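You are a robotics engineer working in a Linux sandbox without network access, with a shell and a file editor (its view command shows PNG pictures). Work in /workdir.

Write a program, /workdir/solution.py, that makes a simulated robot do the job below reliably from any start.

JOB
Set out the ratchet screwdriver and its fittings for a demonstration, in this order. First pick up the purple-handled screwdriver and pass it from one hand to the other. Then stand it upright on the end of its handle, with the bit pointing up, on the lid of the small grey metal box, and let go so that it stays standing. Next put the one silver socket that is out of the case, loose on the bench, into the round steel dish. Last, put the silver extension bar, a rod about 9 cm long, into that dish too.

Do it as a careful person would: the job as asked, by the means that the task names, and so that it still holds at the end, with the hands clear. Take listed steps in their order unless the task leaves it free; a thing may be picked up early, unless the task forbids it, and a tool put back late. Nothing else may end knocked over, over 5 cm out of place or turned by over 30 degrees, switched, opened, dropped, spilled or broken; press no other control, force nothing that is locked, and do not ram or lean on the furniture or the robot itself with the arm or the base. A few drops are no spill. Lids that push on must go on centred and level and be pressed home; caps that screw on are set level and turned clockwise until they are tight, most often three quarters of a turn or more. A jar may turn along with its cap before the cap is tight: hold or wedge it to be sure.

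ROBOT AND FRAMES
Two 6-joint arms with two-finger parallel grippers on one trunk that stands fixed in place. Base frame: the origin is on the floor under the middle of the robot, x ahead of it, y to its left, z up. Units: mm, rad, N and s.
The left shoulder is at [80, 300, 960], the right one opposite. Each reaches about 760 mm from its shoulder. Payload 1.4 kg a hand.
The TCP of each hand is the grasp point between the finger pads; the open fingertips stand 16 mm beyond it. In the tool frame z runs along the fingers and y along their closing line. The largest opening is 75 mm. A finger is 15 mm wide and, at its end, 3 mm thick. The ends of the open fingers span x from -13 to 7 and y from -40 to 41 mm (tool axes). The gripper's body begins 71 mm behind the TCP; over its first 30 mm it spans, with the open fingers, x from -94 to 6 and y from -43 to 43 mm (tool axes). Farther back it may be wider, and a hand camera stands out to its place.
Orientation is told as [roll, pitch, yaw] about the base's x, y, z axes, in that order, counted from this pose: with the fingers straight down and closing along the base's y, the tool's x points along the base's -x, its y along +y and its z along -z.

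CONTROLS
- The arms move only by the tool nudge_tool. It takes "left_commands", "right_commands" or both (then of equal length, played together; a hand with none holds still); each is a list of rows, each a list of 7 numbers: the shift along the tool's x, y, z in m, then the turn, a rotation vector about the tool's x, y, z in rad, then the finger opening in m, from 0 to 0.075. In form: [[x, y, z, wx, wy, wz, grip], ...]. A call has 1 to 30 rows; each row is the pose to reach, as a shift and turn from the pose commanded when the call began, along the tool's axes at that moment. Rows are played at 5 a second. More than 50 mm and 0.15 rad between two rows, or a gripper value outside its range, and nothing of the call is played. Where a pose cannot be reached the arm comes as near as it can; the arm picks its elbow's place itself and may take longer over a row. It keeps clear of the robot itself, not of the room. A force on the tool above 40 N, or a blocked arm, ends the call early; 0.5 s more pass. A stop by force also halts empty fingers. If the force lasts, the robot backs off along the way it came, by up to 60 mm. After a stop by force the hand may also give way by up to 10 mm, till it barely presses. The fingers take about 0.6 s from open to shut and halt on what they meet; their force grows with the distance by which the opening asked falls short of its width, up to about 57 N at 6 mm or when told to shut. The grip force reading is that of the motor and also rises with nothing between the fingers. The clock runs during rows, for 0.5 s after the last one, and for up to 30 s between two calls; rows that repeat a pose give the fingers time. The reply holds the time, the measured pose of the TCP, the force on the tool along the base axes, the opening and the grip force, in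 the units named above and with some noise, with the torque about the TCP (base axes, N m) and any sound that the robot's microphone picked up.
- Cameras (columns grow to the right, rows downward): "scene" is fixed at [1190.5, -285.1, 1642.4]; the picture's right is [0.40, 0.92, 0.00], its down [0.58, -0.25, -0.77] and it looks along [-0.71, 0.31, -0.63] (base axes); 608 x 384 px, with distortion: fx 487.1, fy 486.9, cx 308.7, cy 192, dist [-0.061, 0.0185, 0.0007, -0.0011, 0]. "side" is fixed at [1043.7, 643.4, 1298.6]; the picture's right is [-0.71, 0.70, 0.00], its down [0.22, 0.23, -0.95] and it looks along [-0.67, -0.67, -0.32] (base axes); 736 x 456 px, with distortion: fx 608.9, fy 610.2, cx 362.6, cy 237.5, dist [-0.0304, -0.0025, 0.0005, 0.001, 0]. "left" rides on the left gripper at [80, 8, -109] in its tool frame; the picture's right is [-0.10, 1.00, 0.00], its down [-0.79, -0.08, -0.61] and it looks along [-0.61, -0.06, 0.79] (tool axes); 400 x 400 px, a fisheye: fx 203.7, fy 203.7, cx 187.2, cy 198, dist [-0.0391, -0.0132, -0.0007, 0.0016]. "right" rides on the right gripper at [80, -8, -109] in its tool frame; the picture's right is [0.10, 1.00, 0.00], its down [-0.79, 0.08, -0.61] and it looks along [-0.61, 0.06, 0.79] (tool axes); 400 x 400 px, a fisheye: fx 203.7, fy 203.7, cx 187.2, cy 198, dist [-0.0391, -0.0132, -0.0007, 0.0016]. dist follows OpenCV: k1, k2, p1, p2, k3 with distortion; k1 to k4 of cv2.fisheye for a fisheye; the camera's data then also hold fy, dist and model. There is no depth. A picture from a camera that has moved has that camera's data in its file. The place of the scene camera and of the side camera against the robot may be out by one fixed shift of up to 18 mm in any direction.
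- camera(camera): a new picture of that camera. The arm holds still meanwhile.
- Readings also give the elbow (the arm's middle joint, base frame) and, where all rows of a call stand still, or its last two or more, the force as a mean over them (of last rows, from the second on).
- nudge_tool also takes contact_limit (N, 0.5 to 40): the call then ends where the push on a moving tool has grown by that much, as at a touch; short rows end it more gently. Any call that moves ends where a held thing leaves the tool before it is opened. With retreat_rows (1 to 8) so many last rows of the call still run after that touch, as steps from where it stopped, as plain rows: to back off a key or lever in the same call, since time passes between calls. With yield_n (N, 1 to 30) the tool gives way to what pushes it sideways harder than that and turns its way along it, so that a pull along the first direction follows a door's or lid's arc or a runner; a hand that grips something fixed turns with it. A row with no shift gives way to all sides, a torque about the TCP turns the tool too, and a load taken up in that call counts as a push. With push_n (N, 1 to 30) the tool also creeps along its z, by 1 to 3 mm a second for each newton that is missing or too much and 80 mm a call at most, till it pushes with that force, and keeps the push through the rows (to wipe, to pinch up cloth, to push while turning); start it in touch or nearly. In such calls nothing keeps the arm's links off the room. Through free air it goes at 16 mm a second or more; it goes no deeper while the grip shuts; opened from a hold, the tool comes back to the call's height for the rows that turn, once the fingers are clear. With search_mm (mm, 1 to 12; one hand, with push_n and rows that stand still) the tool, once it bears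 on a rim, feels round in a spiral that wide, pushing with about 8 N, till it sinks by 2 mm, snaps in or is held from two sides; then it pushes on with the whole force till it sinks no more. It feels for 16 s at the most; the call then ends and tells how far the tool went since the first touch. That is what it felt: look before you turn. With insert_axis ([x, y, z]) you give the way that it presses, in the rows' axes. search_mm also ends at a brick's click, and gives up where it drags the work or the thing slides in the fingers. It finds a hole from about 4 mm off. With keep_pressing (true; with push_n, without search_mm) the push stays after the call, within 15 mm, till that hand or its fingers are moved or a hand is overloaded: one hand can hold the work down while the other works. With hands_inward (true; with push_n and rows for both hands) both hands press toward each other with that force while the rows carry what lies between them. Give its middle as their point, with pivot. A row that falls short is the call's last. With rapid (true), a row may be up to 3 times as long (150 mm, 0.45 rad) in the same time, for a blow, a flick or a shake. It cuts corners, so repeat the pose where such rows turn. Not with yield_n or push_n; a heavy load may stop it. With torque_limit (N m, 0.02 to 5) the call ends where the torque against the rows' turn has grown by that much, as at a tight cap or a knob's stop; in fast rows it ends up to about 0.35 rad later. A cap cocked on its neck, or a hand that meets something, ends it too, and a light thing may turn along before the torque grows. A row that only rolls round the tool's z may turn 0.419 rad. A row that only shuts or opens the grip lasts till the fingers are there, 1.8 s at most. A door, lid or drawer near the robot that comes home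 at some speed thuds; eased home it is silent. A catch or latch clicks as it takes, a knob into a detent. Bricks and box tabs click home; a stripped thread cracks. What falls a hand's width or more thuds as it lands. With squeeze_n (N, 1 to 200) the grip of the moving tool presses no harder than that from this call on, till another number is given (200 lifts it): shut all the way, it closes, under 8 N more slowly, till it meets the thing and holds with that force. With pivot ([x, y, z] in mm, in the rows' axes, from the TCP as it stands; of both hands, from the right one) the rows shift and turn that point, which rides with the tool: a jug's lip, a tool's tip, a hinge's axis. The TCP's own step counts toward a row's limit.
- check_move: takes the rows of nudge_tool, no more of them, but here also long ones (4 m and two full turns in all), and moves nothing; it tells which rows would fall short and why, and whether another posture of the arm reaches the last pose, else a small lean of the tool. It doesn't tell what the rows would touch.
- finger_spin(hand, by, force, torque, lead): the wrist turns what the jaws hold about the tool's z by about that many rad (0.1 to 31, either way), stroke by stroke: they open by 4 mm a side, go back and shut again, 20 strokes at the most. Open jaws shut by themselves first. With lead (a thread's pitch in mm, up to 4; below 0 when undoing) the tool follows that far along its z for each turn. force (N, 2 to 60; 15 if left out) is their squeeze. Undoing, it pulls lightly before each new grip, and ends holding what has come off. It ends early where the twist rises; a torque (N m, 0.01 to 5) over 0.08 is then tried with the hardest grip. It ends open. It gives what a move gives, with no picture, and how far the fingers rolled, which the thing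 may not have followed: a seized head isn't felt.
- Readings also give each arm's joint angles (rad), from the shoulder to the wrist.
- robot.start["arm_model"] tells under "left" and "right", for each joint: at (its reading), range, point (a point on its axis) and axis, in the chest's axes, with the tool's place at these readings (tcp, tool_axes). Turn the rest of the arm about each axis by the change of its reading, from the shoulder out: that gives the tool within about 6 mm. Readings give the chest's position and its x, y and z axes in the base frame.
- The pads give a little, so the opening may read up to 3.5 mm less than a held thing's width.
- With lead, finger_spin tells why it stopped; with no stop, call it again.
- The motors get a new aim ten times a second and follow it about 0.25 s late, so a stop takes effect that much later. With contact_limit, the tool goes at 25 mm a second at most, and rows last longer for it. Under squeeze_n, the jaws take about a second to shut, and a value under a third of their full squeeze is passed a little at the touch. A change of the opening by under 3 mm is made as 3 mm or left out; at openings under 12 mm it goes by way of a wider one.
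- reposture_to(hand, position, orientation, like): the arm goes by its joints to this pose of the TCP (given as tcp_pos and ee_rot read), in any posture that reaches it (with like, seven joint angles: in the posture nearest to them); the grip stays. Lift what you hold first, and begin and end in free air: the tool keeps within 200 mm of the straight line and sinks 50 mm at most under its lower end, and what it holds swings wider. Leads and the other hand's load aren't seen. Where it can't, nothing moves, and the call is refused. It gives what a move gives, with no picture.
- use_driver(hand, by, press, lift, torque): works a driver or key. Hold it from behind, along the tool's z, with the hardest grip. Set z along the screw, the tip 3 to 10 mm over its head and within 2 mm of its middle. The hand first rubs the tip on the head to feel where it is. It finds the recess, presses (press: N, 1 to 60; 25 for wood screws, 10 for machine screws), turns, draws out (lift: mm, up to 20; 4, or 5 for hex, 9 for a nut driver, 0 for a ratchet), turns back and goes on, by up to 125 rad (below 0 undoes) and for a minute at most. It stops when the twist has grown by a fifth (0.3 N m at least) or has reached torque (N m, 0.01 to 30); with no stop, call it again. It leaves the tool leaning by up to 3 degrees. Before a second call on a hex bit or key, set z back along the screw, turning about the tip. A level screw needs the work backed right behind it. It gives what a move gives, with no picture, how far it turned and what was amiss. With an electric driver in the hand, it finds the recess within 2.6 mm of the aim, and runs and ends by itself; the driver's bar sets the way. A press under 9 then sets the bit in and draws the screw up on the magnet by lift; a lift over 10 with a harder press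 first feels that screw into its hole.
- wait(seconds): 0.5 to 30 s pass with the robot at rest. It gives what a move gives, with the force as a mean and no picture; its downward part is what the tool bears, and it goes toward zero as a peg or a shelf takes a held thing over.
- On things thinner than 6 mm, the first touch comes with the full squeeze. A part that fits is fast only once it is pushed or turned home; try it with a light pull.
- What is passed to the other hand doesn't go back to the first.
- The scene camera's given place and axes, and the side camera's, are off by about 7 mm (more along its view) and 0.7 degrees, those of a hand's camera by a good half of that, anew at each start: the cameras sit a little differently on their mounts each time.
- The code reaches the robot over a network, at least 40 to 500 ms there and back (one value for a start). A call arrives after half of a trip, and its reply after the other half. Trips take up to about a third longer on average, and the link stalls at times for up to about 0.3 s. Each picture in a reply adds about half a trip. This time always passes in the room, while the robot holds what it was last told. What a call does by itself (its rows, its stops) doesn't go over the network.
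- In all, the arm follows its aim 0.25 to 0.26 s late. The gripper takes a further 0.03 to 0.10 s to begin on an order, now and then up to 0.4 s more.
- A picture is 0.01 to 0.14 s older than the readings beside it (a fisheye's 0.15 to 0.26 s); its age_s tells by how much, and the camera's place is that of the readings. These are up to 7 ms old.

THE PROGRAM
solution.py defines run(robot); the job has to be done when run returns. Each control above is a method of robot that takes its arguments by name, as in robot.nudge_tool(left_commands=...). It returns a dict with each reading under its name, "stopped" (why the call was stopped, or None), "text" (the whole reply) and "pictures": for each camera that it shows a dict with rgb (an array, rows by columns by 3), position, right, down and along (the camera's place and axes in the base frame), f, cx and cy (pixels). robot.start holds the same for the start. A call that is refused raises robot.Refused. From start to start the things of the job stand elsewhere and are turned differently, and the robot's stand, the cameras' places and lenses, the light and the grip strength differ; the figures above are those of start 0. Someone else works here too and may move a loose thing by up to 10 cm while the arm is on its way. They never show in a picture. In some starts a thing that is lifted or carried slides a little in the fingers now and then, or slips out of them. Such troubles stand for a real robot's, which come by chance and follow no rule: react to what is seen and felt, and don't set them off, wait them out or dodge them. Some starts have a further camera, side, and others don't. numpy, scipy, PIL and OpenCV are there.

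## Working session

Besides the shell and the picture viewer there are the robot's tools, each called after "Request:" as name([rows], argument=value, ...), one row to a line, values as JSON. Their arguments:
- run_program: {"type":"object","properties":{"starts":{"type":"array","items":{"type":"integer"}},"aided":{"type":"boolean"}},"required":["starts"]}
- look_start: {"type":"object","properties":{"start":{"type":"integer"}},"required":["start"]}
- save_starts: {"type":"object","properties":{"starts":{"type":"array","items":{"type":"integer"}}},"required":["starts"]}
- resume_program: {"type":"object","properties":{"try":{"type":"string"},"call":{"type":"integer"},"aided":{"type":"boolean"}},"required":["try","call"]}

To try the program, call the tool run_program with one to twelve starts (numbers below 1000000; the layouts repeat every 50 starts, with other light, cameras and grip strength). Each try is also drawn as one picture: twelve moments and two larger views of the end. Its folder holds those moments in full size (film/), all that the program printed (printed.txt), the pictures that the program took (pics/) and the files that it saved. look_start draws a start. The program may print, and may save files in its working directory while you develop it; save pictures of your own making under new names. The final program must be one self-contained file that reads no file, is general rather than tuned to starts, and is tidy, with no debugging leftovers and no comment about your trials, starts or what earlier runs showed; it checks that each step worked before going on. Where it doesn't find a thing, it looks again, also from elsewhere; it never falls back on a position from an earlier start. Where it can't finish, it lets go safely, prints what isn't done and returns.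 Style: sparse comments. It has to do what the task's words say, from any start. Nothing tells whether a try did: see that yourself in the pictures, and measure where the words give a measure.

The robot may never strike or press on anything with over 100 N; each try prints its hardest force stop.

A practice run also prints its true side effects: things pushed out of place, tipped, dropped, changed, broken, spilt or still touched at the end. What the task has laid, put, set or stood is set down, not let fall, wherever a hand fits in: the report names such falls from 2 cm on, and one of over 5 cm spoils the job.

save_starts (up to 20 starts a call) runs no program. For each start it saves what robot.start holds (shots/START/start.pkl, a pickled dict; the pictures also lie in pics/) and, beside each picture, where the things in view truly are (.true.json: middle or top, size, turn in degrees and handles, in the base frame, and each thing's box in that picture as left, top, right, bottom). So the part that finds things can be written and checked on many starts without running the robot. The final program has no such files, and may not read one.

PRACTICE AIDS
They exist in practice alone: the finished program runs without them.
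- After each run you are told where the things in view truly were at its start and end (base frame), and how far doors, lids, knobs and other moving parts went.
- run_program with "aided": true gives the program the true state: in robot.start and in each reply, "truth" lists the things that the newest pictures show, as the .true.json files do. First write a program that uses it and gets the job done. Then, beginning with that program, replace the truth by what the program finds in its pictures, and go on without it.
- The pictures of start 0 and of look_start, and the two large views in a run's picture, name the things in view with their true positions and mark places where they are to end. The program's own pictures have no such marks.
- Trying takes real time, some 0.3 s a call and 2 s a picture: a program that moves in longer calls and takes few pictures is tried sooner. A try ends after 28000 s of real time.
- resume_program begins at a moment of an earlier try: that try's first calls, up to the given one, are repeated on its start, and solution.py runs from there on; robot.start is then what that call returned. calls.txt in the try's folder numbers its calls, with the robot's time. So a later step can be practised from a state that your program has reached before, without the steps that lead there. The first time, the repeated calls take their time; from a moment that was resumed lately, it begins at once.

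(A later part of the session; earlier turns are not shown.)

```bash
cd /workdir; cat src/30_view.py src/40_world.py
```

```text
# ---------------------------------------------------------------- pictures

AREA = np.array([[280, -700], [920, 500]])
# Seen from above: height, half length, half width, corner radius, gap to the plain bench around it.
MARKS = dict(box=(LID, 60, 40, 4, 4), dish=(DISH_RIM, 75, 75, 75, 4), socket=(BENCH + 20, 9, 9, 9, 9),
             bar=(BENCH + 6, 44, 5, 2, 7), driver=(BENCH + 16, 50, 14, 6, 10))


def resting(name, x, y, yaw):
    """The ways in which a thing seen at this spot can rest on the bench."""
    if name == 'driver':
        return [lying(x - 57 * np.cos(yaw), y - 57 * np.sin(yaw), BENCH + 14.5, yaw, 0.03)]
    if name == 'bar':
        return [lying(x, y, BENCH + 5.8, a, -0.03) for a in (yaw, yaw + np.pi)]
    if name == 'socket':
        return [pose([x, y, BENCH + 12.5])] + [lying(x, y, BENCH + 9, a) for a in np.arange(4) * np.pi / 4]
    return [pose([x, y, BENCH], about(Z, yaw))]


def sample(image, uv):
    flat = uv.reshape(-1, uv.shape[-2], 2).astype(np.float32)
    values = cv2.remap(image, flat, None, cv2.INTER_LINEAR, borderMode=cv2.BORDER_REPLICATE)
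    return values.reshape(uv.shape[:-1] + image.shape[2:])


def blur(jacobian):
    """By what factor an edge is less certain for being so close that a shape's own error shows."""
    return np.hypot(0.95, 0.5 * np.linalg.norm(jacobian[:, :3], axis=1))


class View:
    def __init__(self, name, picture):
        self.name, self.lens = name, picture
        axes = np.array([picture['right'], picture['down'], picture['along']]).T
        self.stated = pose(picture['position'], Rotation.from_matrix(axes).as_matrix())
        self.camera = self.stated
        self.rgb = cv2.GaussianBlur(picture['rgb'].astype(np.float32), (0, 0), 0.6)
        r, g, b = np.log(self.rgb + 8).transpose(2, 0, 1)
        v, u = np.indices(g.shape)
        self.field = (np.hypot(u - picture['cx'], v - picture['cy']) < 207) | (picture['model'] != 'fisheye')
        self.cover([])
        warm = r - b
        wood = (warm > 0.25) & (r > g) & (g > b) & (g > np.log(60)) & (self.rgb[..., 0] < 250)
        self.usable = wood.mean() > 0.04 or name in HANDS
        tan, tint, light = (np.median(c[wood]) if wood.any() else 0.0 for c in (warm, g - (r + b) / 2, g))
        metal = np.clip((tan - warm - 0.04) / 0.3, 0, 1)
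        purple = np.clip((np.minimum(r, b + 0.1) - g + tint - 0.1) / 0.25, 0, 1)
        striped = cv2.dilate(purple, cv2.getStructuringElement(cv2.MORPH_ELLIPSE, (7, 7)))
        self.colours = np.dstack([striped, metal * (1 - purple), purple, light - g]).astype(np.float32)

    @property
    def eye(self):
        return self.camera[:3, 3]

    def project(self, points):
        x, y, z = np.moveaxis((points - self.eye) @ self.camera[:3, :3], -1, 0)
        k = self.lens['dist']
        if self.lens['model'] == 'fisheye':
            r = np.maximum(np.hypot(x, y), 1e-9)
            t = np.minimum(np.arctan2(r, z), 1.5)
            scale = t * np.polyval([k[3], k[2], k[1], k[0], 1], t * t) / r
            u, v = x * scale, y * scale
        else:
            x, y = (np.clip(c / np.maximum(z, 1), -1.5, 1.5) for c in (x, y))
            r2 = x * x + y * y
            scale = np.polyval([k[4], k[1], k[0], 1], r2)
            u = x * scale + 2 * k[2] * x * y + k[3] * (r2 + 2 * x * x)
            v = y * scale + 2 * k[3] * x * y + k[2] * (r2 + 2 * y * y)
        return np.stack([self.lens['cx'] + self.lens['f'] * u, self.lens['cy'] + self.lens['fy'] * v], -1)

    def cover(self, groups):
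        """Leave out of account what lies behind these convex groups of balls."""
        self.free = self.field.astype(np.float32)
        angle = np.arange(8) * np.pi / 4
        for centres, radii in groups:
            ahead = unit(centres - self.eye) @ self.camera[:3, 2] > 0.25
            rims = np.c_[np.cos(angle), np.sin(angle)] @ self.camera[:3, :2].T * radii[ahead, None, None]
            if ahead.any():
                uv = self.project(centres[ahead, None] + rims).reshape(-1, 2)
                cv2.fillConvexPoly(self.free, cv2.convexHull(np.rint(uv).astype(np.int32)), 0)

    def shows(self, uv):
        inside = np.all((uv > 2) & (uv < np.array(self.free.shape[::-1]) - 3), -1)
        return inside & (sample(self.free, uv) > 0.9)

    def hues(self, x, y, z):
        """How metal, purple and dark these places are, and whether they are seen."""
        uv = self.project(np.stack(np.broadcast_arrays(x, y, z), -1))
        seen = self.shows(uv).astype(np.float32)
        return *np.moveaxis(sample(self.colours, uv)[..., METAL:], -1, 0) * seen, seen

    def brink(self):
        """Where the bench's near edge runs."""
        x, y = np.meshgrid(np.arange(AREA[0, 0], 390, 3.0), np.arange(*AREA[:, 1], 8.0), indexing='ij')
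        metal, purple, dark, seen = self.hues(x, y, BENCH)
        plain = (seen * (metal + purple < 0.3) * (dark < 0.6)).sum(1)
        return x[(seen.sum(1) > 10) & (plain < 0.4 * seen.sum(1)), 0].max(initial=AREA[0, 0])

    def shaft(self, x, y):
        """How plainly a shaft leads away from a handle at this spot, and its bearing."""
        yaw, run = np.arange(120)[:, None] * np.pi / 60, np.arange(85, 155, 7)
        left, middle, right = (self.hues(x + run * np.cos(yaw) - side * np.sin(yaw),
                                         y + run * np.sin(yaw) + side * np.cos(yaw), BENCH + 19) for side in (-25, 0, 25))
        line = (middle[0] - np.maximum(*(metal + purple + 1 - seen for metal, purple, _, seen in (left, right)))).mean(1)
        return line.max(), yaw[line.argmax(), 0]

    def scan(self, name, area):
        """Likely resting poses of a thing, from its colour against the plain bench around it."""
        height, length, width, corner, gap = MARKS[name]
        cell = 4 if length > 55 else 2
        x, y = np.meshgrid(*(np.arange(low, high, cell, float) for low, high in area.T), indexing='ij')
        metal, purple, dark, seen = self.hues(x, y, height)
        brink = self.brink()
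        seen *= x + (x - self.eye[0]) * (height - BENCH) / max(self.eye[2] - height, 1) > brink + 4
        span = int((np.hypot(length, width) + gap + 14) / cell)
        u, v = np.mgrid[-span:span + 1, -span:span + 1] * cell

        def mean(value, zone):
            return cv2.filter2D(value, -1, zone / zone.sum(), borderType=cv2.BORDER_CONSTANT)

        yaws, scores = np.arange(18 if length != width else 1) * np.pi / 18, []
        for yaw in yaws:
            a, b = np.abs(u * np.cos(yaw) + v * np.sin(yaw)), np.abs(v * np.cos(yaw) - u * np.sin(yaw))
            out = np.hypot(np.maximum(a - length + corner, 0), np.maximum(b - width + corner, 0)) - corner
            around = (out > gap) & (out < gap + 14)
            share = mean(seen, around) + 0.01
            clutter = (mean((metal + purple) * seen, around) + 0.03) / share
            own = purple if name == 'driver' else metal * (seen if length < 45 else 1)
            scores.append(mean(own, out < 0) - clutter * (1 if length > 45 else 2))
        best, turned = np.max(scores, 0), yaws[np.argmax(scores, 0)]
        if name == 'socket':
            best = np.minimum(best, 3 * (cv2.dilate(dark, np.uint8(out < 0)) - mean(dark * seen, around) / share))
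        reach = np.hypot(x - BASES['left'][0], np.abs(y) - BASES['left'][1])
        best[(x < brink + 5) | (reach > 740 + 100 * (name == 'dish'))] = 0
        found = []
        for _ in range(4):
            at = np.unravel_index(best.argmax(), best.shape)
            mark, yaw = best[at], turned[at]
            if name == 'driver':
                line, yaw = self.shaft(x[at], y[at])
                mark = min(mark, line)
            if mark > 0.2:
                found += [(mark, T) for T in resting(name, x[at], y[at], yaw)]
            best[np.hypot(x - x[at], y - y[at]) < length + 10] = 0
        return found

    def edges(self, uv, normal, colour, reach):
        """Place and weight of the edges that cross each normal, which points out of the thing."""
        steps = np.arange(-reach - 2.5, reach + 2.6, 0.5)
        line = uv[:, None] + steps[:, None] * normal[:, None]
        side = normal[:, None, ::-1] * [1, -1]
        rgb = sum(sample(self.rgb, line + k * side) for k in (-1, 0, 1)) / 3
        change = rgb[:, 2:] - rgb[:, :-2]
        mean = change.mean(-1)
        size = np.sqrt(mean ** 2 + 3 * ((change - mean[..., None]) ** 2).sum(-1))
        before, here, after = size[:, 3:-5], size[:, 4:-4], size[:, 5:-3]
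        peak = (here > before) & (here >= after)
        place = steps[5:-5] + 0.25 * (before - after) / np.minimum(before - 2 * here + after, -1e-6) * peak
        contrast = (here / (0.03 * rgb[:, 5:-5].mean(-1) + 1.5)) ** 2
        across = np.where(colour == STRIPED, 5, 2)[:, None, None]
        inner, outer = (sample(self.colours, line[:, 5:-5] + k * normal[:, None]) for k in (-2, across))
        step = (inner - outer)[np.arange(len(uv)), :, colour % ANY]
        faint, strong = np.clip(0.5 + 1.5 * step, 0.15, 1), np.clip(0.1 + 2 * step, 0.05, 1)
        match = np.choose(colour[:, None], [strong, faint, strong, strong, 0.7])
        return place, peak * match * contrast / (1 + contrast)

    def silhouette(self, outline, T):
        """The outline's points, their outward normals in the picture, and the colours expected inside."""
        rows = outline(apply(inv(T), self.eye[None])[0])
        points, tangent, inward = apply(T, rows[:, :3]), rows[:, 3:6] @ T[:3, :3].T, rows[:, 6:9] @ T[:3, :3].T
        uv = self.project(points)
        normal = unit(self.project(points + 0.1 * tangent) - uv)[:, ::-1] * [1, -1]
        normal *= np.where(((self.project(points + 0.1 * inward) - uv) * normal).sum(1) > 0, -1, 1)[:, None]
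        return points, normal, rows[:, 9].astype(int)

    def contrast(self, name, T, moves, width):
        """How much more of a thing's colour lies inside its outline than outside, after each of these moves."""
        points, normal, colour = self.silhouette(OUTLINES[name], T)
        uv, normal = self.project(apply(moves, points[colour != ANY])), normal[colour != ANY]
        hue = cv2.GaussianBlur(self.colours[..., PURPLE if name == 'driver' else METAL] * self.free, (0, 0), width / 2)
        inner, outer = uv - 0.7 * width * normal, uv + 1.3 * width * normal
        return ((sample(hue, inner) - sample(hue, outer)) * self.shows(outer)).sum(1) / max(len(normal), 1)

    def trace(self, outline, T):
        """Visible outline points with their normals, and how far a twist of T moves them along those."""
        points, normal, colour = self.silhouette(outline, T)
        uv = self.project(points)
        slide = np.stack([((self.project(points + 0.1 * axis) - uv) * normal).sum(1) * 10 for axis in np.eye(3)], 1)
        seen = self.shows(uv)
        jacobian = np.hstack([slide, np.cross(points - T[:3, 3], slide)])
        return uv[seen], normal[seen], colour[seen], jacobian[seen], seen.mean()

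    def fit(self, outline, prior, spread, start, limit):
        """Fit an outline to the picture's edges: its pose, the information gained, the share that matches."""
        rng = np.random.default_rng(0)
        firmness, T = inv(spread), start
        jacobian = self.trace(outline, T)[3]
        first = np.clip(2.5 * np.sqrt((jacobian @ spread * jacobian).sum(1).max(initial=0)), 4, limit)
        last = np.rint(2 * blur(jacobian).max(initial=1))
        for reach in [r for r in np.rint(first / [1, 2, 4, 8]) if r > last] + [last]:
            uv, normal, colour, jacobian, share = self.trace(outline, T)
            if share < 0.35:
                return T, np.zeros((6, 6)), 0.0
            place, weight = self.edges(uv, normal, colour, reach)
            away, gain, twist = twist_to(prior, T), 25 / len(uv), np.zeros(6)
            slack = blur(jacobian)[:, None]
            if reach > last:
                offsets = np.arange(-reach - 1, reach + 1.1, 0.5)
                table = (weight[:, None] * np.exp(-(place[:, None] - offsets[:, None]) ** 2 / 1.5 / slack[..., None] ** 2)).max(-1)
                table[:, [0, -1]] = 0
                scatter = inv(firmness + jacobian.T @ jacobian / len(uv) * 12 / reach ** 2)
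                for count in (2000, 600, 400, 300, 300):
                    tries = twist + rng.multivariate_normal(np.zeros(6), scatter, count) * rng.uniform(0.2, 1.4, (count, 1))
                    cell = np.clip(np.rint((tries @ jacobian.T - offsets[0]) * 2), 0, len(offsets) - 1).astype(int)
                    score = 3 * gain * table[np.arange(len(uv)), cell].sum(1)
                    score -= 0.5 * ((tries + away) @ firmness * (tries + away)).sum(1)
                    best = tries[np.argsort(-score)[:20]]
                    twist, scatter = best[0], 0.8 * np.cov(best.T) + 0.15 * scatter
            for width in (1.0, 0.8, 0.7, 0.7):
                moved = jacobian @ twist
                near = weight * np.exp(-0.5 * ((place - moved[:, None]) / (width * slack)) ** 2)
                chosen = np.arange(len(uv)), near.argmax(1)
                weighted = jacobian * near[chosen][:, None] * gain / (0.4 * slack) ** 2
                information = weighted.T @ jacobian
                twist = np.linalg.solve(information + firmness, weighted.T @ place[chosen] - firmness @ away)
            T = twisted(T, twist)
        return T, information, float(near[chosen].mean())



# ---------------------------------------------------------------- what is known

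PLAY, DRIFT = np.radians([0.35, 0.4])
DOUBTS = {'scene eye': doubt([11, 11, 14], 0.6), 'side eye': doubt([11, 11, 14], 0.6)}
for _hand in HANDS:
    DOUBTS[_hand] = np.diag(np.radians([0.7, 1.0, 1.0, 2.2, 1.6, 2.6]) ** 2)
    DOUBTS[_hand + ' play'] = PLAY ** 2 * np.eye(6)
    DOUBTS[_hand + ' eye'] = doubt([3.5, 3.5, 4.5], 0.35)
SLOT = {name: slice(6 * i, 6 * i + 6) for i, name in enumerate([*DOUBTS, *OUTLINES])}
SLANT = dict(driver=2.5, socket=4, bar=3, dish=0.6, box=0.6, fingers=0.5)
MATCH = dict(driver=0.4, socket=0.42, bar=0.42, dish=0.5, box=0.48)


class World:
    """Kalman filter over the errors of the joints and cameras and the poses of the things."""

    def __init__(self):
        self.state = np.zeros(6 * len(SLOT))
        self.spread = np.zeros((len(self.state),) * 2)
        for name, block in DOUBTS.items():
            self.spread[SLOT[name], SLOT[name]] = block
        self.joints, self.opening, self.things, self.holder, self.merit = {}, {}, {}, {}, {}

    def read(self, reply):
        for hand in HANDS:
            axes = Rotation.from_euler('xyz', reply[hand + '_ee_rot']).as_matrix() * [-1, 1, -1]
            q = inverse(hand, pose(reply[hand + '_tcp_pos'], axes))
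            moved = np.abs(q - self.joints.get(hand, q))
            play, keep = SLOT[hand + ' play'], np.ones(len(self.state))
            keep[play] = np.exp(-moved / 0.05)
            self.state *= keep
            self.spread *= np.outer(keep, keep)
            self.spread[play, play] += np.diag(1 - keep[play] ** 2) * PLAY ** 2
            self.spread[SLOT[hand], SLOT[hand]] += np.diag(moved) * DRIFT ** 2
            self.joints[hand], self.opening[hand] = q, reply[hand + '_grip_width']

    def offset(self, hand, state=None):
        state = self.state if state is None else state
        return state[..., SLOT[hand]] + state[..., SLOT[hand + ' play']]

    def angles(self, hand):
        return self.joints[hand] + self.offset(hand)

    def tool(self, hand, state=None):
        return forward(hand, self.joints[hand] + self.offset(hand, state))

    def camera(self, view, state):
        T, error = view.stated, state[..., SLOT[view.name + ' eye']]
        if view.name in HANDS:
            T = self.tool(view.name, state) @ inv(forward(view.name, self.joints[view.name])) @ T
        return T @ pose(error[..., :3], turn(error[..., 3:]))

    def thing(self, name, state=None):
        T = twisted(self.things[name], (self.state if state is None else state)[..., SLOT[name]])
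        return self.tool(self.holder[name], state) @ T if name in self.holder else T

    def held_by(self, hand):
        return next((name for name, holder in self.holder.items() if holder == hand), None)

    def in_hand(self, name):
        return twisted(self.things[name], self.state[SLOT[name]])

    def forget(self, name):
        for record in (self.things, self.holder, self.merit):
            record.pop(name, None)
        self.state[SLOT[name]] = self.spread[SLOT[name]] = self.spread[:, SLOT[name]] = 0

    def put(self, name, T, spread):
        self.forget(name)
        self.things[name], self.spread[SLOT[name], SLOT[name]] = T, spread

    def grip(self, name, hand):
        """The pads centre the thing's axis between them."""
        T = inv(self.tool(hand)) @ self.thing(name)
        along, flat = T[:3, 3] @ T[:3, 2], unit(T[:3, 2] * [1, 0, 1])
        place = (T[:3, 3] - along * T[:3, 2]) * [1, 0, 1] + along * flat
        self.put(name, pose(place, aligning(T[:3, 2], flat) @ T[:3, :3]), doubt(0.5, 1.0))
        self.holder[name] = hand
        self.loosen(name, 3, 4)

    def loosen(self, name, shift, degrees):
        """Allow for a slide between the pads."""
        lever = np.eye(6)
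        lever[:3, 3:] = -skew(self.in_hand(name)[:3, 3])
        self.spread[SLOT[name], SLOT[name]] += lever @ doubt([shift, 0, shift], [0, degrees, 0]) @ lever.T

    def expect(self, view, name, where):
        """The pose at which something should appear, its change with the state, and its spread."""
        states = self.state + np.vstack([0 * self.state, 1e-4 * np.eye(len(self.state))])
        cameras = self.camera(view, states)
        view.camera = cameras[0]
        T = cameras[0] @ inv(cameras) @ where(states)
        turns = Rotation.from_matrix(T[1:, :3, :3] @ T[0, :3, :3].T).as_rotvec()
        change = np.c_[T[1:, :3, 3] - T[0, :3, 3], turns].T / 1e-4
        return T[0], change, change @ self.spread @ change.T + fit_noise(view, name, T[0])

    def measure(self, view, name, where, start=None, limit=12):
        prior, change, spread = self.expect(view, name, where)
        T, information, match = view.fit(OUTLINES.get(name, fingers_outline), prior, spread,
                                         prior if start is None else start, limit)
        gain = self.spread @ change.T @ inv(spread)
        self.state += gain @ twist_to(prior, T)
        self.spread -= gain @ (spread - inv(inv(spread) + information)) @ gain.T
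        return match

    def calibrate(self, view):
        trial = copy.deepcopy(self)
        view.cover([])
        if trial.measure(view, 'fingers', lambda state: trial.tool(view.name, state)) > 0.5:
            vars(self).update(vars(trial))

    def screen(self, view, name, T=None):
        """Mask the arms and the other things: those that may hide the thing at T, or for a search all of them."""
        view.camera = self.camera(view, self.state)
        groups = [(centres, radii + (1.5 if hand == view.name else 18 if T is None else 4)) for hand in HANDS
                  for centres, radii in arm_balls(hand, self.angles(hand), self.opening[hand])]
        things = [(apply(self.thing(other), points), np.full(len(points), 5.0))
                  for other in self.things if other != name for points in skin(other)]
        if T is None:
            return view.cover(groups + things)
        own = apply(T, np.vstack(skin(name)))
        groups += [group for group in things if group[0][:, 2].max() > own[:, 2].mean()]
        depth = np.linalg.norm(own - view.eye, axis=1).mean()
        view.cover([group for group in groups if np.linalg.norm(group[0] - view.eye, axis=1).min() < depth])

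    def attempt(self, view, name, start=None):
        """A copy of the world with the thing fitted, where it is expected or from another start."""
        trial = copy.deepcopy(self)

        def where(state):
            return trial.thing(name, state)

        if start is not None:
            if name in self.things:
                prior, _, spread = self.expect(view, name, where)
                start = pose(start[:3, 3], nearest_axes(name, start, prior))
                away = twist_to(prior, start)
            if name not in self.things or away @ inv(spread + doubt(3, 3)) @ away > 16:
                trial.put(name, start, doubt([30, 30, 0.6], [0.4, 0.4, 20]))
        self.screen(view, name, trial.thing(name) if start is None else start)
        return trial.measure(view, name, where, start, 24 if start is None else 9), trial

    def locate(self, view, name, search):
        """Refine the thing's pose from a picture, or find it anew on the bench; tell how well it matched."""
        view.camera = self.camera(view, self.state)
        match, best, area, leader = 0.0, None, AREA, MATCH[name] + 0.2
        if name in self.things:
            match, best = self.attempt(view, name)
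            if match > MATCH[name]:
                area, leader = np.clip(self.thing(name)[:2, 3] + [[-170], [170]], *AREA), match + 0.4
            elif view.trace(OUTLINES[name], self.thing(name))[4] < 0.7:
                leader = max(leader, self.merit.get(name, 0))
        if name in self.holder:
            slid = copy.deepcopy(self)
            slid.loosen(name, 9, 12)
            rival, trial = slid.attempt(view, name)
            if rival > max(match + 0.05, MATCH[name] + 0.08):
                match, best = rival, trial
        elif search:
            self.screen(view, name)
            for mark, start in view.scan(name, area):
                rival, trial = self.attempt(view, name, start)
                merit = rival + 0.4 * mark - 0.08 * (name == 'socket' and start[2, 2] < 0.5)
                if rival > MATCH[name] and merit > leader:
                    leader, match, best = merit, rival, trial
                    best.merit[name] = merit
        if match <= MATCH[name]:
            return 0.0
        vars(self).update(vars(best))
        return match

    def register(self, view):
        """Guess afresh how a hand is turned: so that the things' colours fall inside their outlines in its picture."""
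        hand, slot, rng = view.name, SLOT[view.name], np.random.default_rng(0)
        self.state[slot] = self.spread[slot] = self.spread[:, slot] = 0
        view.camera = self.camera(view, self.state)
        view.cover(arm_balls(hand, self.angles(hand), self.opening[hand]))
        prior = DOUBTS[hand]
        best, scatter = np.zeros((1, 6)), 2 * prior
        for count, width in ((5000, 4), (1500, 3), (800, 2), (800, 2)):
            states = np.tile(self.state, (count, 1))
            states[:, slot] = rng.multivariate_normal(best[0], scatter, count)
            moves = view.camera @ inv(self.camera(view, states))
            score = sum(view.contrast(name, self.thing(name), moves, width) for name in self.things)
            score -= 0.006 * (states[:, slot] ** 2 / np.diag(prior)).sum(1)
            best = states[np.argsort(-score)[:25], slot]
            scatter = np.cov(best.T) + 0.1 * scatter
        nudged = forward(hand, self.angles(hand) + 1e-4 * np.eye(6))
        axes = np.array([twist_to(self.tool(hand), T)[3:] for T in nudged]).T / 1e-4
        gain = prior @ axes.T @ inv(axes @ prior @ axes.T + np.radians(1) ** 2 * np.eye(3)) @ axes
        self.state[slot], self.spread[slot, slot] = gain @ best[0], prior - gain @ prior


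def fit_noise(view, name, T):
    """What a fit may be out by, however sharp the edges: most of all in depth and in slant."""
    arm = T[:3, 2] * (65 if name == 'driver' else 0)
    sight = T[:3, 3] + arm - view.eye
    along = np.outer(unit(sight), unit(sight))
    noise, lever = doubt(0.4, 0.2), np.eye(6)
    noise[:3, :3] += sight @ sight * (0.012 ** 2 * along + (0.6 / view.lens['f']) ** 2 * (np.eye(3) - along))
    noise[3:, 3:] += np.radians(SLANT[name]) ** 2 * (np.eye(3) - along)
    lever[:3, 3:] = skew(arm)
    return lever @ noise @ lever.T


def nearest_axes(name, T, reference):
    """Of the axes that show the thing as T does, those nearest to the reference's."""
    if name == 'box':
        return T[:3, :3] @ about(Z, np.pi * (T[:3, 0] @ reference[:3, 0] < 0))
    axis = T[:3, 2] * (-1 if name == 'socket' and T[:3, 2] @ reference[:3, 2] < 0 else 1)
    return aligning(reference[:3, 2], axis) @ reference[:3, :3]
```

```bash
cd /workdir; cat src/50_plan.py
```

```text
# ---------------------------------------------------------------- planning

SPOTS = [(0, 0), (-26, -10), (-26, 10), (26, -10), (26, 10)]
STRIDE = np.array([520, 480, 380, 230, 190, 110])
OPENING = dict(driver=WIDE, socket=40, bar=32)
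PAD = dict(driver=np.zeros(3), socket=np.array([0, 0, 6.0]), bar=np.array([3, 0, 14.0]))
# A grasp is: place along the thing's axis, angle round it, lean toward its far end, and a sign for which end that is.
# For each use: the usual grasp and the bounds.
GRASPS = {use: np.array(rows, float) for use, rows in dict(
    offer=[(39, 0, 0.5, 1), (37, -0.05, 0.4, 1), (41, 0.05, 0.8, 1)],
    stand=[(78, 0, -0.06, 1), (76, -0.05, -0.1, 1), (79, 0.05, 0.04, 1)],
    driver=[(76, 0, 0.35, 1), (72, -0.05, 0, -1), (80, 0.05, 0.8, 1)],
    socket=[(0, 0, 0.75, 1), (0, -0.05, 0, -1), (0, 0.05, 0.9, 1)],
    bar=[(24, 0, 0.78, 1), (0, -0.05, 0, -1), (30, 0.05, 0.92, 1)]).items()}


def spare(world, hand, q, opening, near=None, lift=0.0):
    """Room in mm, for each set of joint angles: from the limits, the bench, each thing and the other arm.

    Less room is asked around the thing named near, and what is held counts as raised by lift."""
    groups, load = arm_balls(hand, q, opening), world.held_by(hand)
    tool = forward(hand, q)
    centres, radii = np.concatenate([c for c, _ in groups], 1), np.concatenate([r for _, r in groups])
    radii = radii + np.minimum(1.5 + 0.05 * np.linalg.norm(centres - tool[:, None, :3, 3], axis=-1), 13)
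    if load:
        points = apply(tool @ world.in_hand(load), np.vstack(skin(load))) + lift * Z
        centres, radii = np.concatenate([points, centres], 1), np.c_[np.full(points.shape[:2], 3.0), radii]
    tips = np.linalg.norm(centres - tool[:, None, :3, 3], axis=-1) < 20 + opening / 2
    above = (centres[..., 2] - BENCH - radii + 6 * tips)[:, :-len(groups[-1][1])]
    room = [150 * np.minimum(q - LOWEST, HIGHEST - q).min(1), above.min(1)]
    for name in world.things:
        if name != load:
            T = world.thing(name)
            extra = 12 * (name == 'driver' and name != near and T[2, 2] > 0.7) - (name == near)
            room.append((distance(name, T, centres) - radii).min(1) - extra)
    other = OTHER[hand]
    if other in world.joints:
        balls, sizes = map(np.concatenate, zip(*arm_balls(other, world.angles(other), world.opening[other])))
        gaps = cdist(centres.reshape(-1, 3), balls)
        gaps -= sizes
        room.append((gaps.min(1).reshape(radii.shape) - radii).min(1))
    return np.stack(room, 1)


def strain(world, hand, poses, opening, near=None, lift=0.0, comfort=6.0):
    """Cost of passing through these tool poses: under 100 if all can be reached with room to spare."""
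    q = [inverse(hand, T) for T in poses]
    excess = np.max([np.maximum(LOWEST - angles, angles - HIGHEST).max(1) for angles in q], 0)
    cost, within = 1000 + 3000 * excess, excess < 0
    if within.any():
        room = np.min([spare(world, hand, angles[within], opening, near, lift) for angles in q], 0)
        cost[within] = 8 * (np.clip(1 - room / comfort, 0, 1) ** 2).sum(1)
        cost[within] += (room.min(1) < 0) * (100 + 10 * np.minimum(-room.min(1), 80))
    return cost


def cheapest(cost, low, high, count=1200):
    """Random search that narrows in on the cheapest choice within the bounds."""
    rng = np.random.default_rng(0)
    low, high = np.array(low, float), np.array(high, float)
    tries = rng.uniform(low, high, (count, len(low)))
    values = cost(tries)
    for _ in range(9):
        order = np.argsort(values)[:24]
        a, b, c = (tries[order[rng.integers(24, size=count // 8)]] for _ in range(3))
        fresh = np.clip(a + 0.6 * (b - c) + rng.normal(0, 0.015, a.shape) * (high - low), low, high)
        tries, values = np.vstack([tries[order], fresh]), np.r_[values[order], cost(fresh)]
    return tries[values.argmin()], values.min()


def route(world, hand, goal, opening, near=None):
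    """Joint waypoints to the goal that keep well clear of everything."""
    start, rng = world.angles(hand), np.random.default_rng(0)
    ends = spare(world, hand, np.array([start, goal]), opening, near)
    wanted = np.r_[0, 45, np.full(ends.shape[1] - 2, 20)]

    def length(a, b):
        return np.linalg.norm((a - b) * STRIDE, axis=-1)

    def clear(a, b, slack):
        q = np.linspace(a, b, 3 + int(length(a, b) / 14))
        asked = np.minimum(*(room + 0.12 * length(q, end)[:, None] for room, end in zip(ends, (start, goal))))
        return (spare(world, hand, q, opening, near) > np.minimum(asked - 2, wanted) - slack).all()

    for slack in (0, 8):
        if clear(start, goal, slack):
            return [goal]
        ways = [[end] + [via for via in end + rng.normal(size=(90, 6)) * rng.uniform(0.05, 0.45, (90, 1))
                         if clear(end, via, slack)] for end in (start, goal)]
        pairs = sorted(((a, b) for a in ways[0] for b in ways[1]),
                       key=lambda p: length(start, p[0]) + length(*p) + length(p[1], goal))
        for a, b in pairs[:40] + pairs[40::max(len(pairs) // 250, 1)]:
            if clear(a, b, slack):
                return [a, b, goal]
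    raise Trouble(f'the {hand} arm has no clear way')


def radial(axis, toward, around, lean):
    """Tool axes for gripping across an axis, coming in along toward, turned round the axis by around."""
    return squared(axis, toward) @ about(Z, around) @ about(Y, np.pi / 2 - lean)


def grasp(name, T, choice):
    along, around, lean, sign = np.moveaxis(choice, -1, 0)
    if np.abs(T[..., 2, 2]).max() > 0.7:
        axes, point = radial(Z, X, around, lean - np.pi / 2), T[..., :3, 3] + 3 * Z
    else:
        axis = T[..., :3, 2] * np.where(sign > 0, 1, -1)[..., None]
        axes = radial(axis, -Z, around, lean)
        point = T[..., :3, 3] + along[..., None] * (T[..., :3, 2] if name == 'driver' else -axis)
    tool = pose(point - axes @ PAD[name], axes)
    tips = np.stack(grid((-6, 7), (-1, 1), [16.3]), 1) * [1, OPENING[name] / 2 + 3, 1]
    return shifted(tool, np.maximum(BENCH + 1.3 - apply(tool, tips)[..., 2].min(-1), 0)[..., None] * Z)


def backed(T, height):
    """The tool drawn up and a little back from a pose."""
    return shifted(T, height * (Z - 0.4 * T[..., :3, 2] * [1, 1, 0]))


def plan_grasp(world, hand, name, use=None):
    T, (usual, low, high) = world.thing(name), GRASPS.get(use, GRASPS[name])
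    if abs(T[2, 2]) > 0.7:
        low, high = [0, -np.pi, 0, 1], [0, np.pi, 0.95, 1]

    def cost(choice):
        tool = grasp(name, T, choice)
        habit = np.abs(choice - usual) @ [0.15, 0, 14, 0] + 300 * tool[:, 2, 1] ** 2 + 1.5 * inverse(hand, tool)[:, 4] ** 2
        return habit + strain(world, hand, [backed(tool, h) for h in (0, 25, 60)], OPENING[name], name)

    return cheapest(cost, low, high)


def holding(world, hand, name, tool):
    """The world as it will be once the thing is taken from this tool pose."""
    after = copy.deepcopy(world)
    after.put(name, inv(tool) @ world.thing(name), doubt(1, 1))
    after.holder[name] = hand
    return after


def over_dish(world, name, choice):
    """Tool pose for letting go, and the held thing's surface there."""
    yaw, pitch, roll, dx, dy, height = np.moveaxis(choice, -1, 0)
    tool = facing(np.zeros(3), yaw, pitch, roll)
    points = apply(tool @ world.in_hand(name), np.vstack(skin(name)))
    middle, dish = points.mean(-2), world.thing('dish')[:3, 3]
    step = np.stack([dish[0] + dx - middle[..., 0], dish[1] + dy - middle[..., 1],
                     DISH_FLOOR + height - points[..., 2].min(-1)], -1)
    return shifted(tool, step), points + step[..., None, :]


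def plan_release(world, hand, name):
    """Where in the dish the thing can be let go lowest; the cost is mostly its fall in mm."""
    dish, radius = world.thing('dish')[:2, 3], SECTIONS[name][0][2]
    heading = bearing(hand, dish)

    def cost(choice):
        tool, points = over_dish(world, name, choice)
        stray = np.linalg.norm(points[..., :2] - dish, axis=-1).max(1)
        fall = points[..., 2].mean(1) - DISH_FLOOR - (12.5 if name == 'socket' else radius)
        habit = np.maximum(fall, choice[:, 5]) + 4 * choice[:, 2] ** 2 + 30 * np.maximum(stray - 65, 0)
        if name == 'socket':
            habit += 0.06 * np.maximum(38 - np.abs(choice[:, 4] * np.cos(heading) - choice[:, 3] * np.sin(heading)), 0)
        return habit + 0.6 * strain(world, hand, [backed(tool, h) for h in (0, 20, 45)], 2 * radius + 14, 'dish', 8, 4)

    return cheapest(cost, [heading - 1.4, 0.2, -0.7, -55, -55, 0], [heading + 1.4, 1.4, 0.7, 55, 55, 38], 3200)


def plan_stow(world, name):
    """The hand that should take the thing, and whether it should put it in the dish itself."""
    options = []
    for hand in HANDS:
        apart = alone(world, hand)
        choice, cost = plan_grasp(apart, hand, name)
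        if cost < 100:
            after = holding(apart, hand, name, grasp(name, world.thing(name), choice))
            options.append((cost + plan_release(after, hand, name)[1], hand, True))
            near, far = (np.linalg.norm(world.thing('dish')[:3, 3] - BASES[h]) for h in (OTHER[hand], hand))
            if near < far:
                options.append((cost + 22 + np.clip(0.35 * (near - 660), 0, 60), hand, False))
    return min(options, default=(1000, None, False))


def alone(world, hand):
    """The world without the other arm, which can make way."""
    apart = copy.deepcopy(world)
    del apart.joints[OTHER[hand]]
    return apart


def on_bench(world, name, choice):
    """Tool pose that lays the held thing at a spot, turned as wanted, and the thing's pose there."""
    x, y, yaw = np.moveaxis(choice, -1, 0)
    held, hand = world.in_hand(name), world.holder[name]
    down = -world.tool(hand)[2, :3]
    if abs(held[:3, 2] @ down) > 0.7 and name == 'socket':
        own = pose(held[:3, 3], squared(-np.sign(held[:3, 2] @ down) * held[:3, 2], Z))
        rest = pose(np.stack([x, y, 0 * x + BENCH + 12.5], -1), about(Z, yaw))
    else:
        own = pose(held[:3, 3], squared(held[:3, 2], Z))
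        rest = lying(x, y, *dict(driver=(BENCH + 15, yaw, 0.03), bar=(BENCH + 5.8, yaw, -0.03), socket=(BENCH + 9, yaw))[name])
    return shifted(rest @ inv(own), 0.7 * Z), rest


def crowding(world, points, wanted):
    return sum(np.maximum(wanted - distance(name, world.thing(name), points).min(1), 0) for name in world.things)


def plan_relay(world, hand, name, taker, use):
    """A free spot on the bench where the taker gets a good hold of the thing."""
    later = alone(world, taker)
    later.forget(name)

    def cost(choice):
        tool, rest = on_bench(world, name, choice)
        usual = GRASPS.get(use, GRASPS[name])[0] + choice[:, 2:] * [0, rest[0, 2, 2] > 0.7, 0, 0]
        hold, points = grasp(name, rest, usual), apply(rest, np.vstack(skin(name)))
        edge = np.maximum(420 - points[..., 0].min(1), 0) + np.maximum(points[..., 0].max(1) - 690, 0)
        return (crowding(later, points, 45) + edge + 0.01 * np.linalg.norm(tool[:, :3, 3] - world.tool(hand)[:3, 3], axis=1)
                + strain(world, hand, [tool, backed(tool, 60)], OPENING[name], None, 12, 12)
                + strain(later, taker, [hold, backed(hold, 60)], OPENING[name], None, 0, 12))

    return cheapest(cost, [400, -420, -np.pi], [640, 420, np.pi], 3200)


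def plumb(world, foot, yaw):
    """Tool pose that holds the screwdriver upright with its butt at foot."""
    held = world.in_hand('driver')
    return pose(foot, about(Z, yaw)) @ inv(pose(held[:3, 3], squared(held[:3, 2], Z)))


def lid_point(world, spot):
    return apply(world.thing('box'), np.r_[spot, LID - BENCH][None])[0]


def plan_spots(world):
    """Places on the lid, best first: its middle, unless the screwdriver would hinder the rest of the job there."""
    def hindrance(spot=None):
        after = copy.deepcopy(world)
        after.forget('driver')
        if spot:
            after.put('driver', pose(lid_point(world, spot)), doubt(1, 1))
        return sum(plan_stow(after, name)[0] for name in ('socket', 'bar') if name in world.things)

    middle = hindrance(SPOTS[0])
    if middle < hindrance() + 12:
        return SPOTS
    return sorted(SPOTS, key=lambda spot: hindrance(spot) + 10 if any(spot) else middle)


def withdrawn(tool):
    return shifted(tool @ pose(-50 * Z), 35 * Z)


def plan_stand(world, spots):
    """The first of the spots that the taker can reach with the screwdriver upright, and its bearing there."""
    for spot in spots:
        def cost(choice):
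            tool = plumb(world, lid_point(world, spot), choice[:, 0])
            poses = [tool, shifted(tool, 40 * Z), withdrawn(tool)]
            return strain(world, TAKER, poses, WIDE, 'box', 12, 15) + 4 * (choice[:, 0] + 0.5) ** 2

        (yaw,), value = cheapest(cost, [-2], [2], 200)
        if value < 100:
            break
    return (spot, yaw), value


def second_hold(world, tool, choice):
    """The taker's tool pose on the handle, across from the giver's."""
    along, around, lean = np.moveaxis(choice, -1, 0)
    T = tool @ world.in_hand('driver')
    axes = radial(T[..., :3, 2], -tool[..., :3, 2], around, lean)
    return pose(T[..., :3, 3] + along[..., None] * T[..., :3, 2], axes)


def plan_offer(world):
    """The giver's tool pose that offers the screwdriver level and low over free bench."""
    held, apart, later = world.in_hand('driver'), alone(world, GIVER), alone(world, TAKER)
    own = pose(held[:3, 3], squared(held[:3, 2], Z))
    later.forget('driver')

    def offer(choice):
        x, y, z, yaw, slope, swing = np.moveaxis(choice, -1, 0)[:6]
        return lying(x, y, z, yaw, slope) @ pose(np.zeros(3), about(Z, swing)) @ inv(own)

    def cost(choice):
        tool = offer(choice)
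        hold = second_hold(world, tool, GRASPS['stand'][0, :3] + choice[:, 6:] * [0, 1, 0])
        shadow = apply(tool @ held, np.arange(0, 221, 20)[:, None] * Z) * [1, 1, 0] + (BENCH + 10) * Z
        habit = np.abs(choice - [440, 0, 965, 0, 0.1, 1.0, 1.1]) @ [0.05, 0.02, 0.15, 5, 10, 8, 8]
        return (habit + 0.12 * crowding(later, shadow, 55)
                + strain(apart, GIVER, [tool, tool @ pose(-80 * Z)], WIDE, None, 0, 25)
                + strain(later, TAKER, [hold, hold @ pose(-80 * Z)], WIDE, None, 0, 25))

    choice, value = cheapest(cost, [390, -200, 955, -0.5, 0, 0.6, 0.6], [500, 150, 1040, 0.5, 0.7, 1.3, 1.3], 2400)
    return offer(choice), value


def plan_take(world):
    usual, low, high = GRASPS['stand'][:, :3]

    def cost(choice):
        hold = second_hold(world, world.tool(GIVER), choice)
        habit = np.abs(choice - usual - [0, 1.1, 0]) @ [0.6, 5, 50]
        return habit + sum(strain(world, TAKER, [hold @ pose(-back * Z)], opening, 'driver', 0, 12)
                           for back, opening in ((80, WIDE), (0, WIDE), (0, 42))) / 2

    return cheapest(cost, low + [0, 0.3, 0], high + [3, 1.4, 0], 400)


def plan_view(world, hand, target, heading, span, slope):
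    """A tool pose whose camera sees the target on about that heading and slope, from about that far."""
    def tool(choice):
        yaw, pitch, dip, far = np.moveaxis(choice, -1, 0)
        sight = about(Z, yaw) @ about(Y, dip) @ X
        return facing(target - far[..., None] * sight, yaw, pitch) @ pose([-80, 0, 109])

    def cost(choice):
        rise = np.pi / 2 - choice[:, 1] - choice[:, 2]
        habit = 30 * (choice[:, 0] - heading) ** 2 + 0.08 * np.abs(choice[:, 3] - span) + 60 * (rise - 0.3) ** 2
        return habit + 10 * (choice[:, 2] - slope) ** 2 + strain(world, hand, [tool(choice)], WIDE, None, 0, 35)

    choice, value = cheapest(cost, [heading - 1, 0.2, slope - 0.3, span - 30], [heading + 1, 1.5, slope + 0.6, span + 160], 600)
    return tool(choice), value
```

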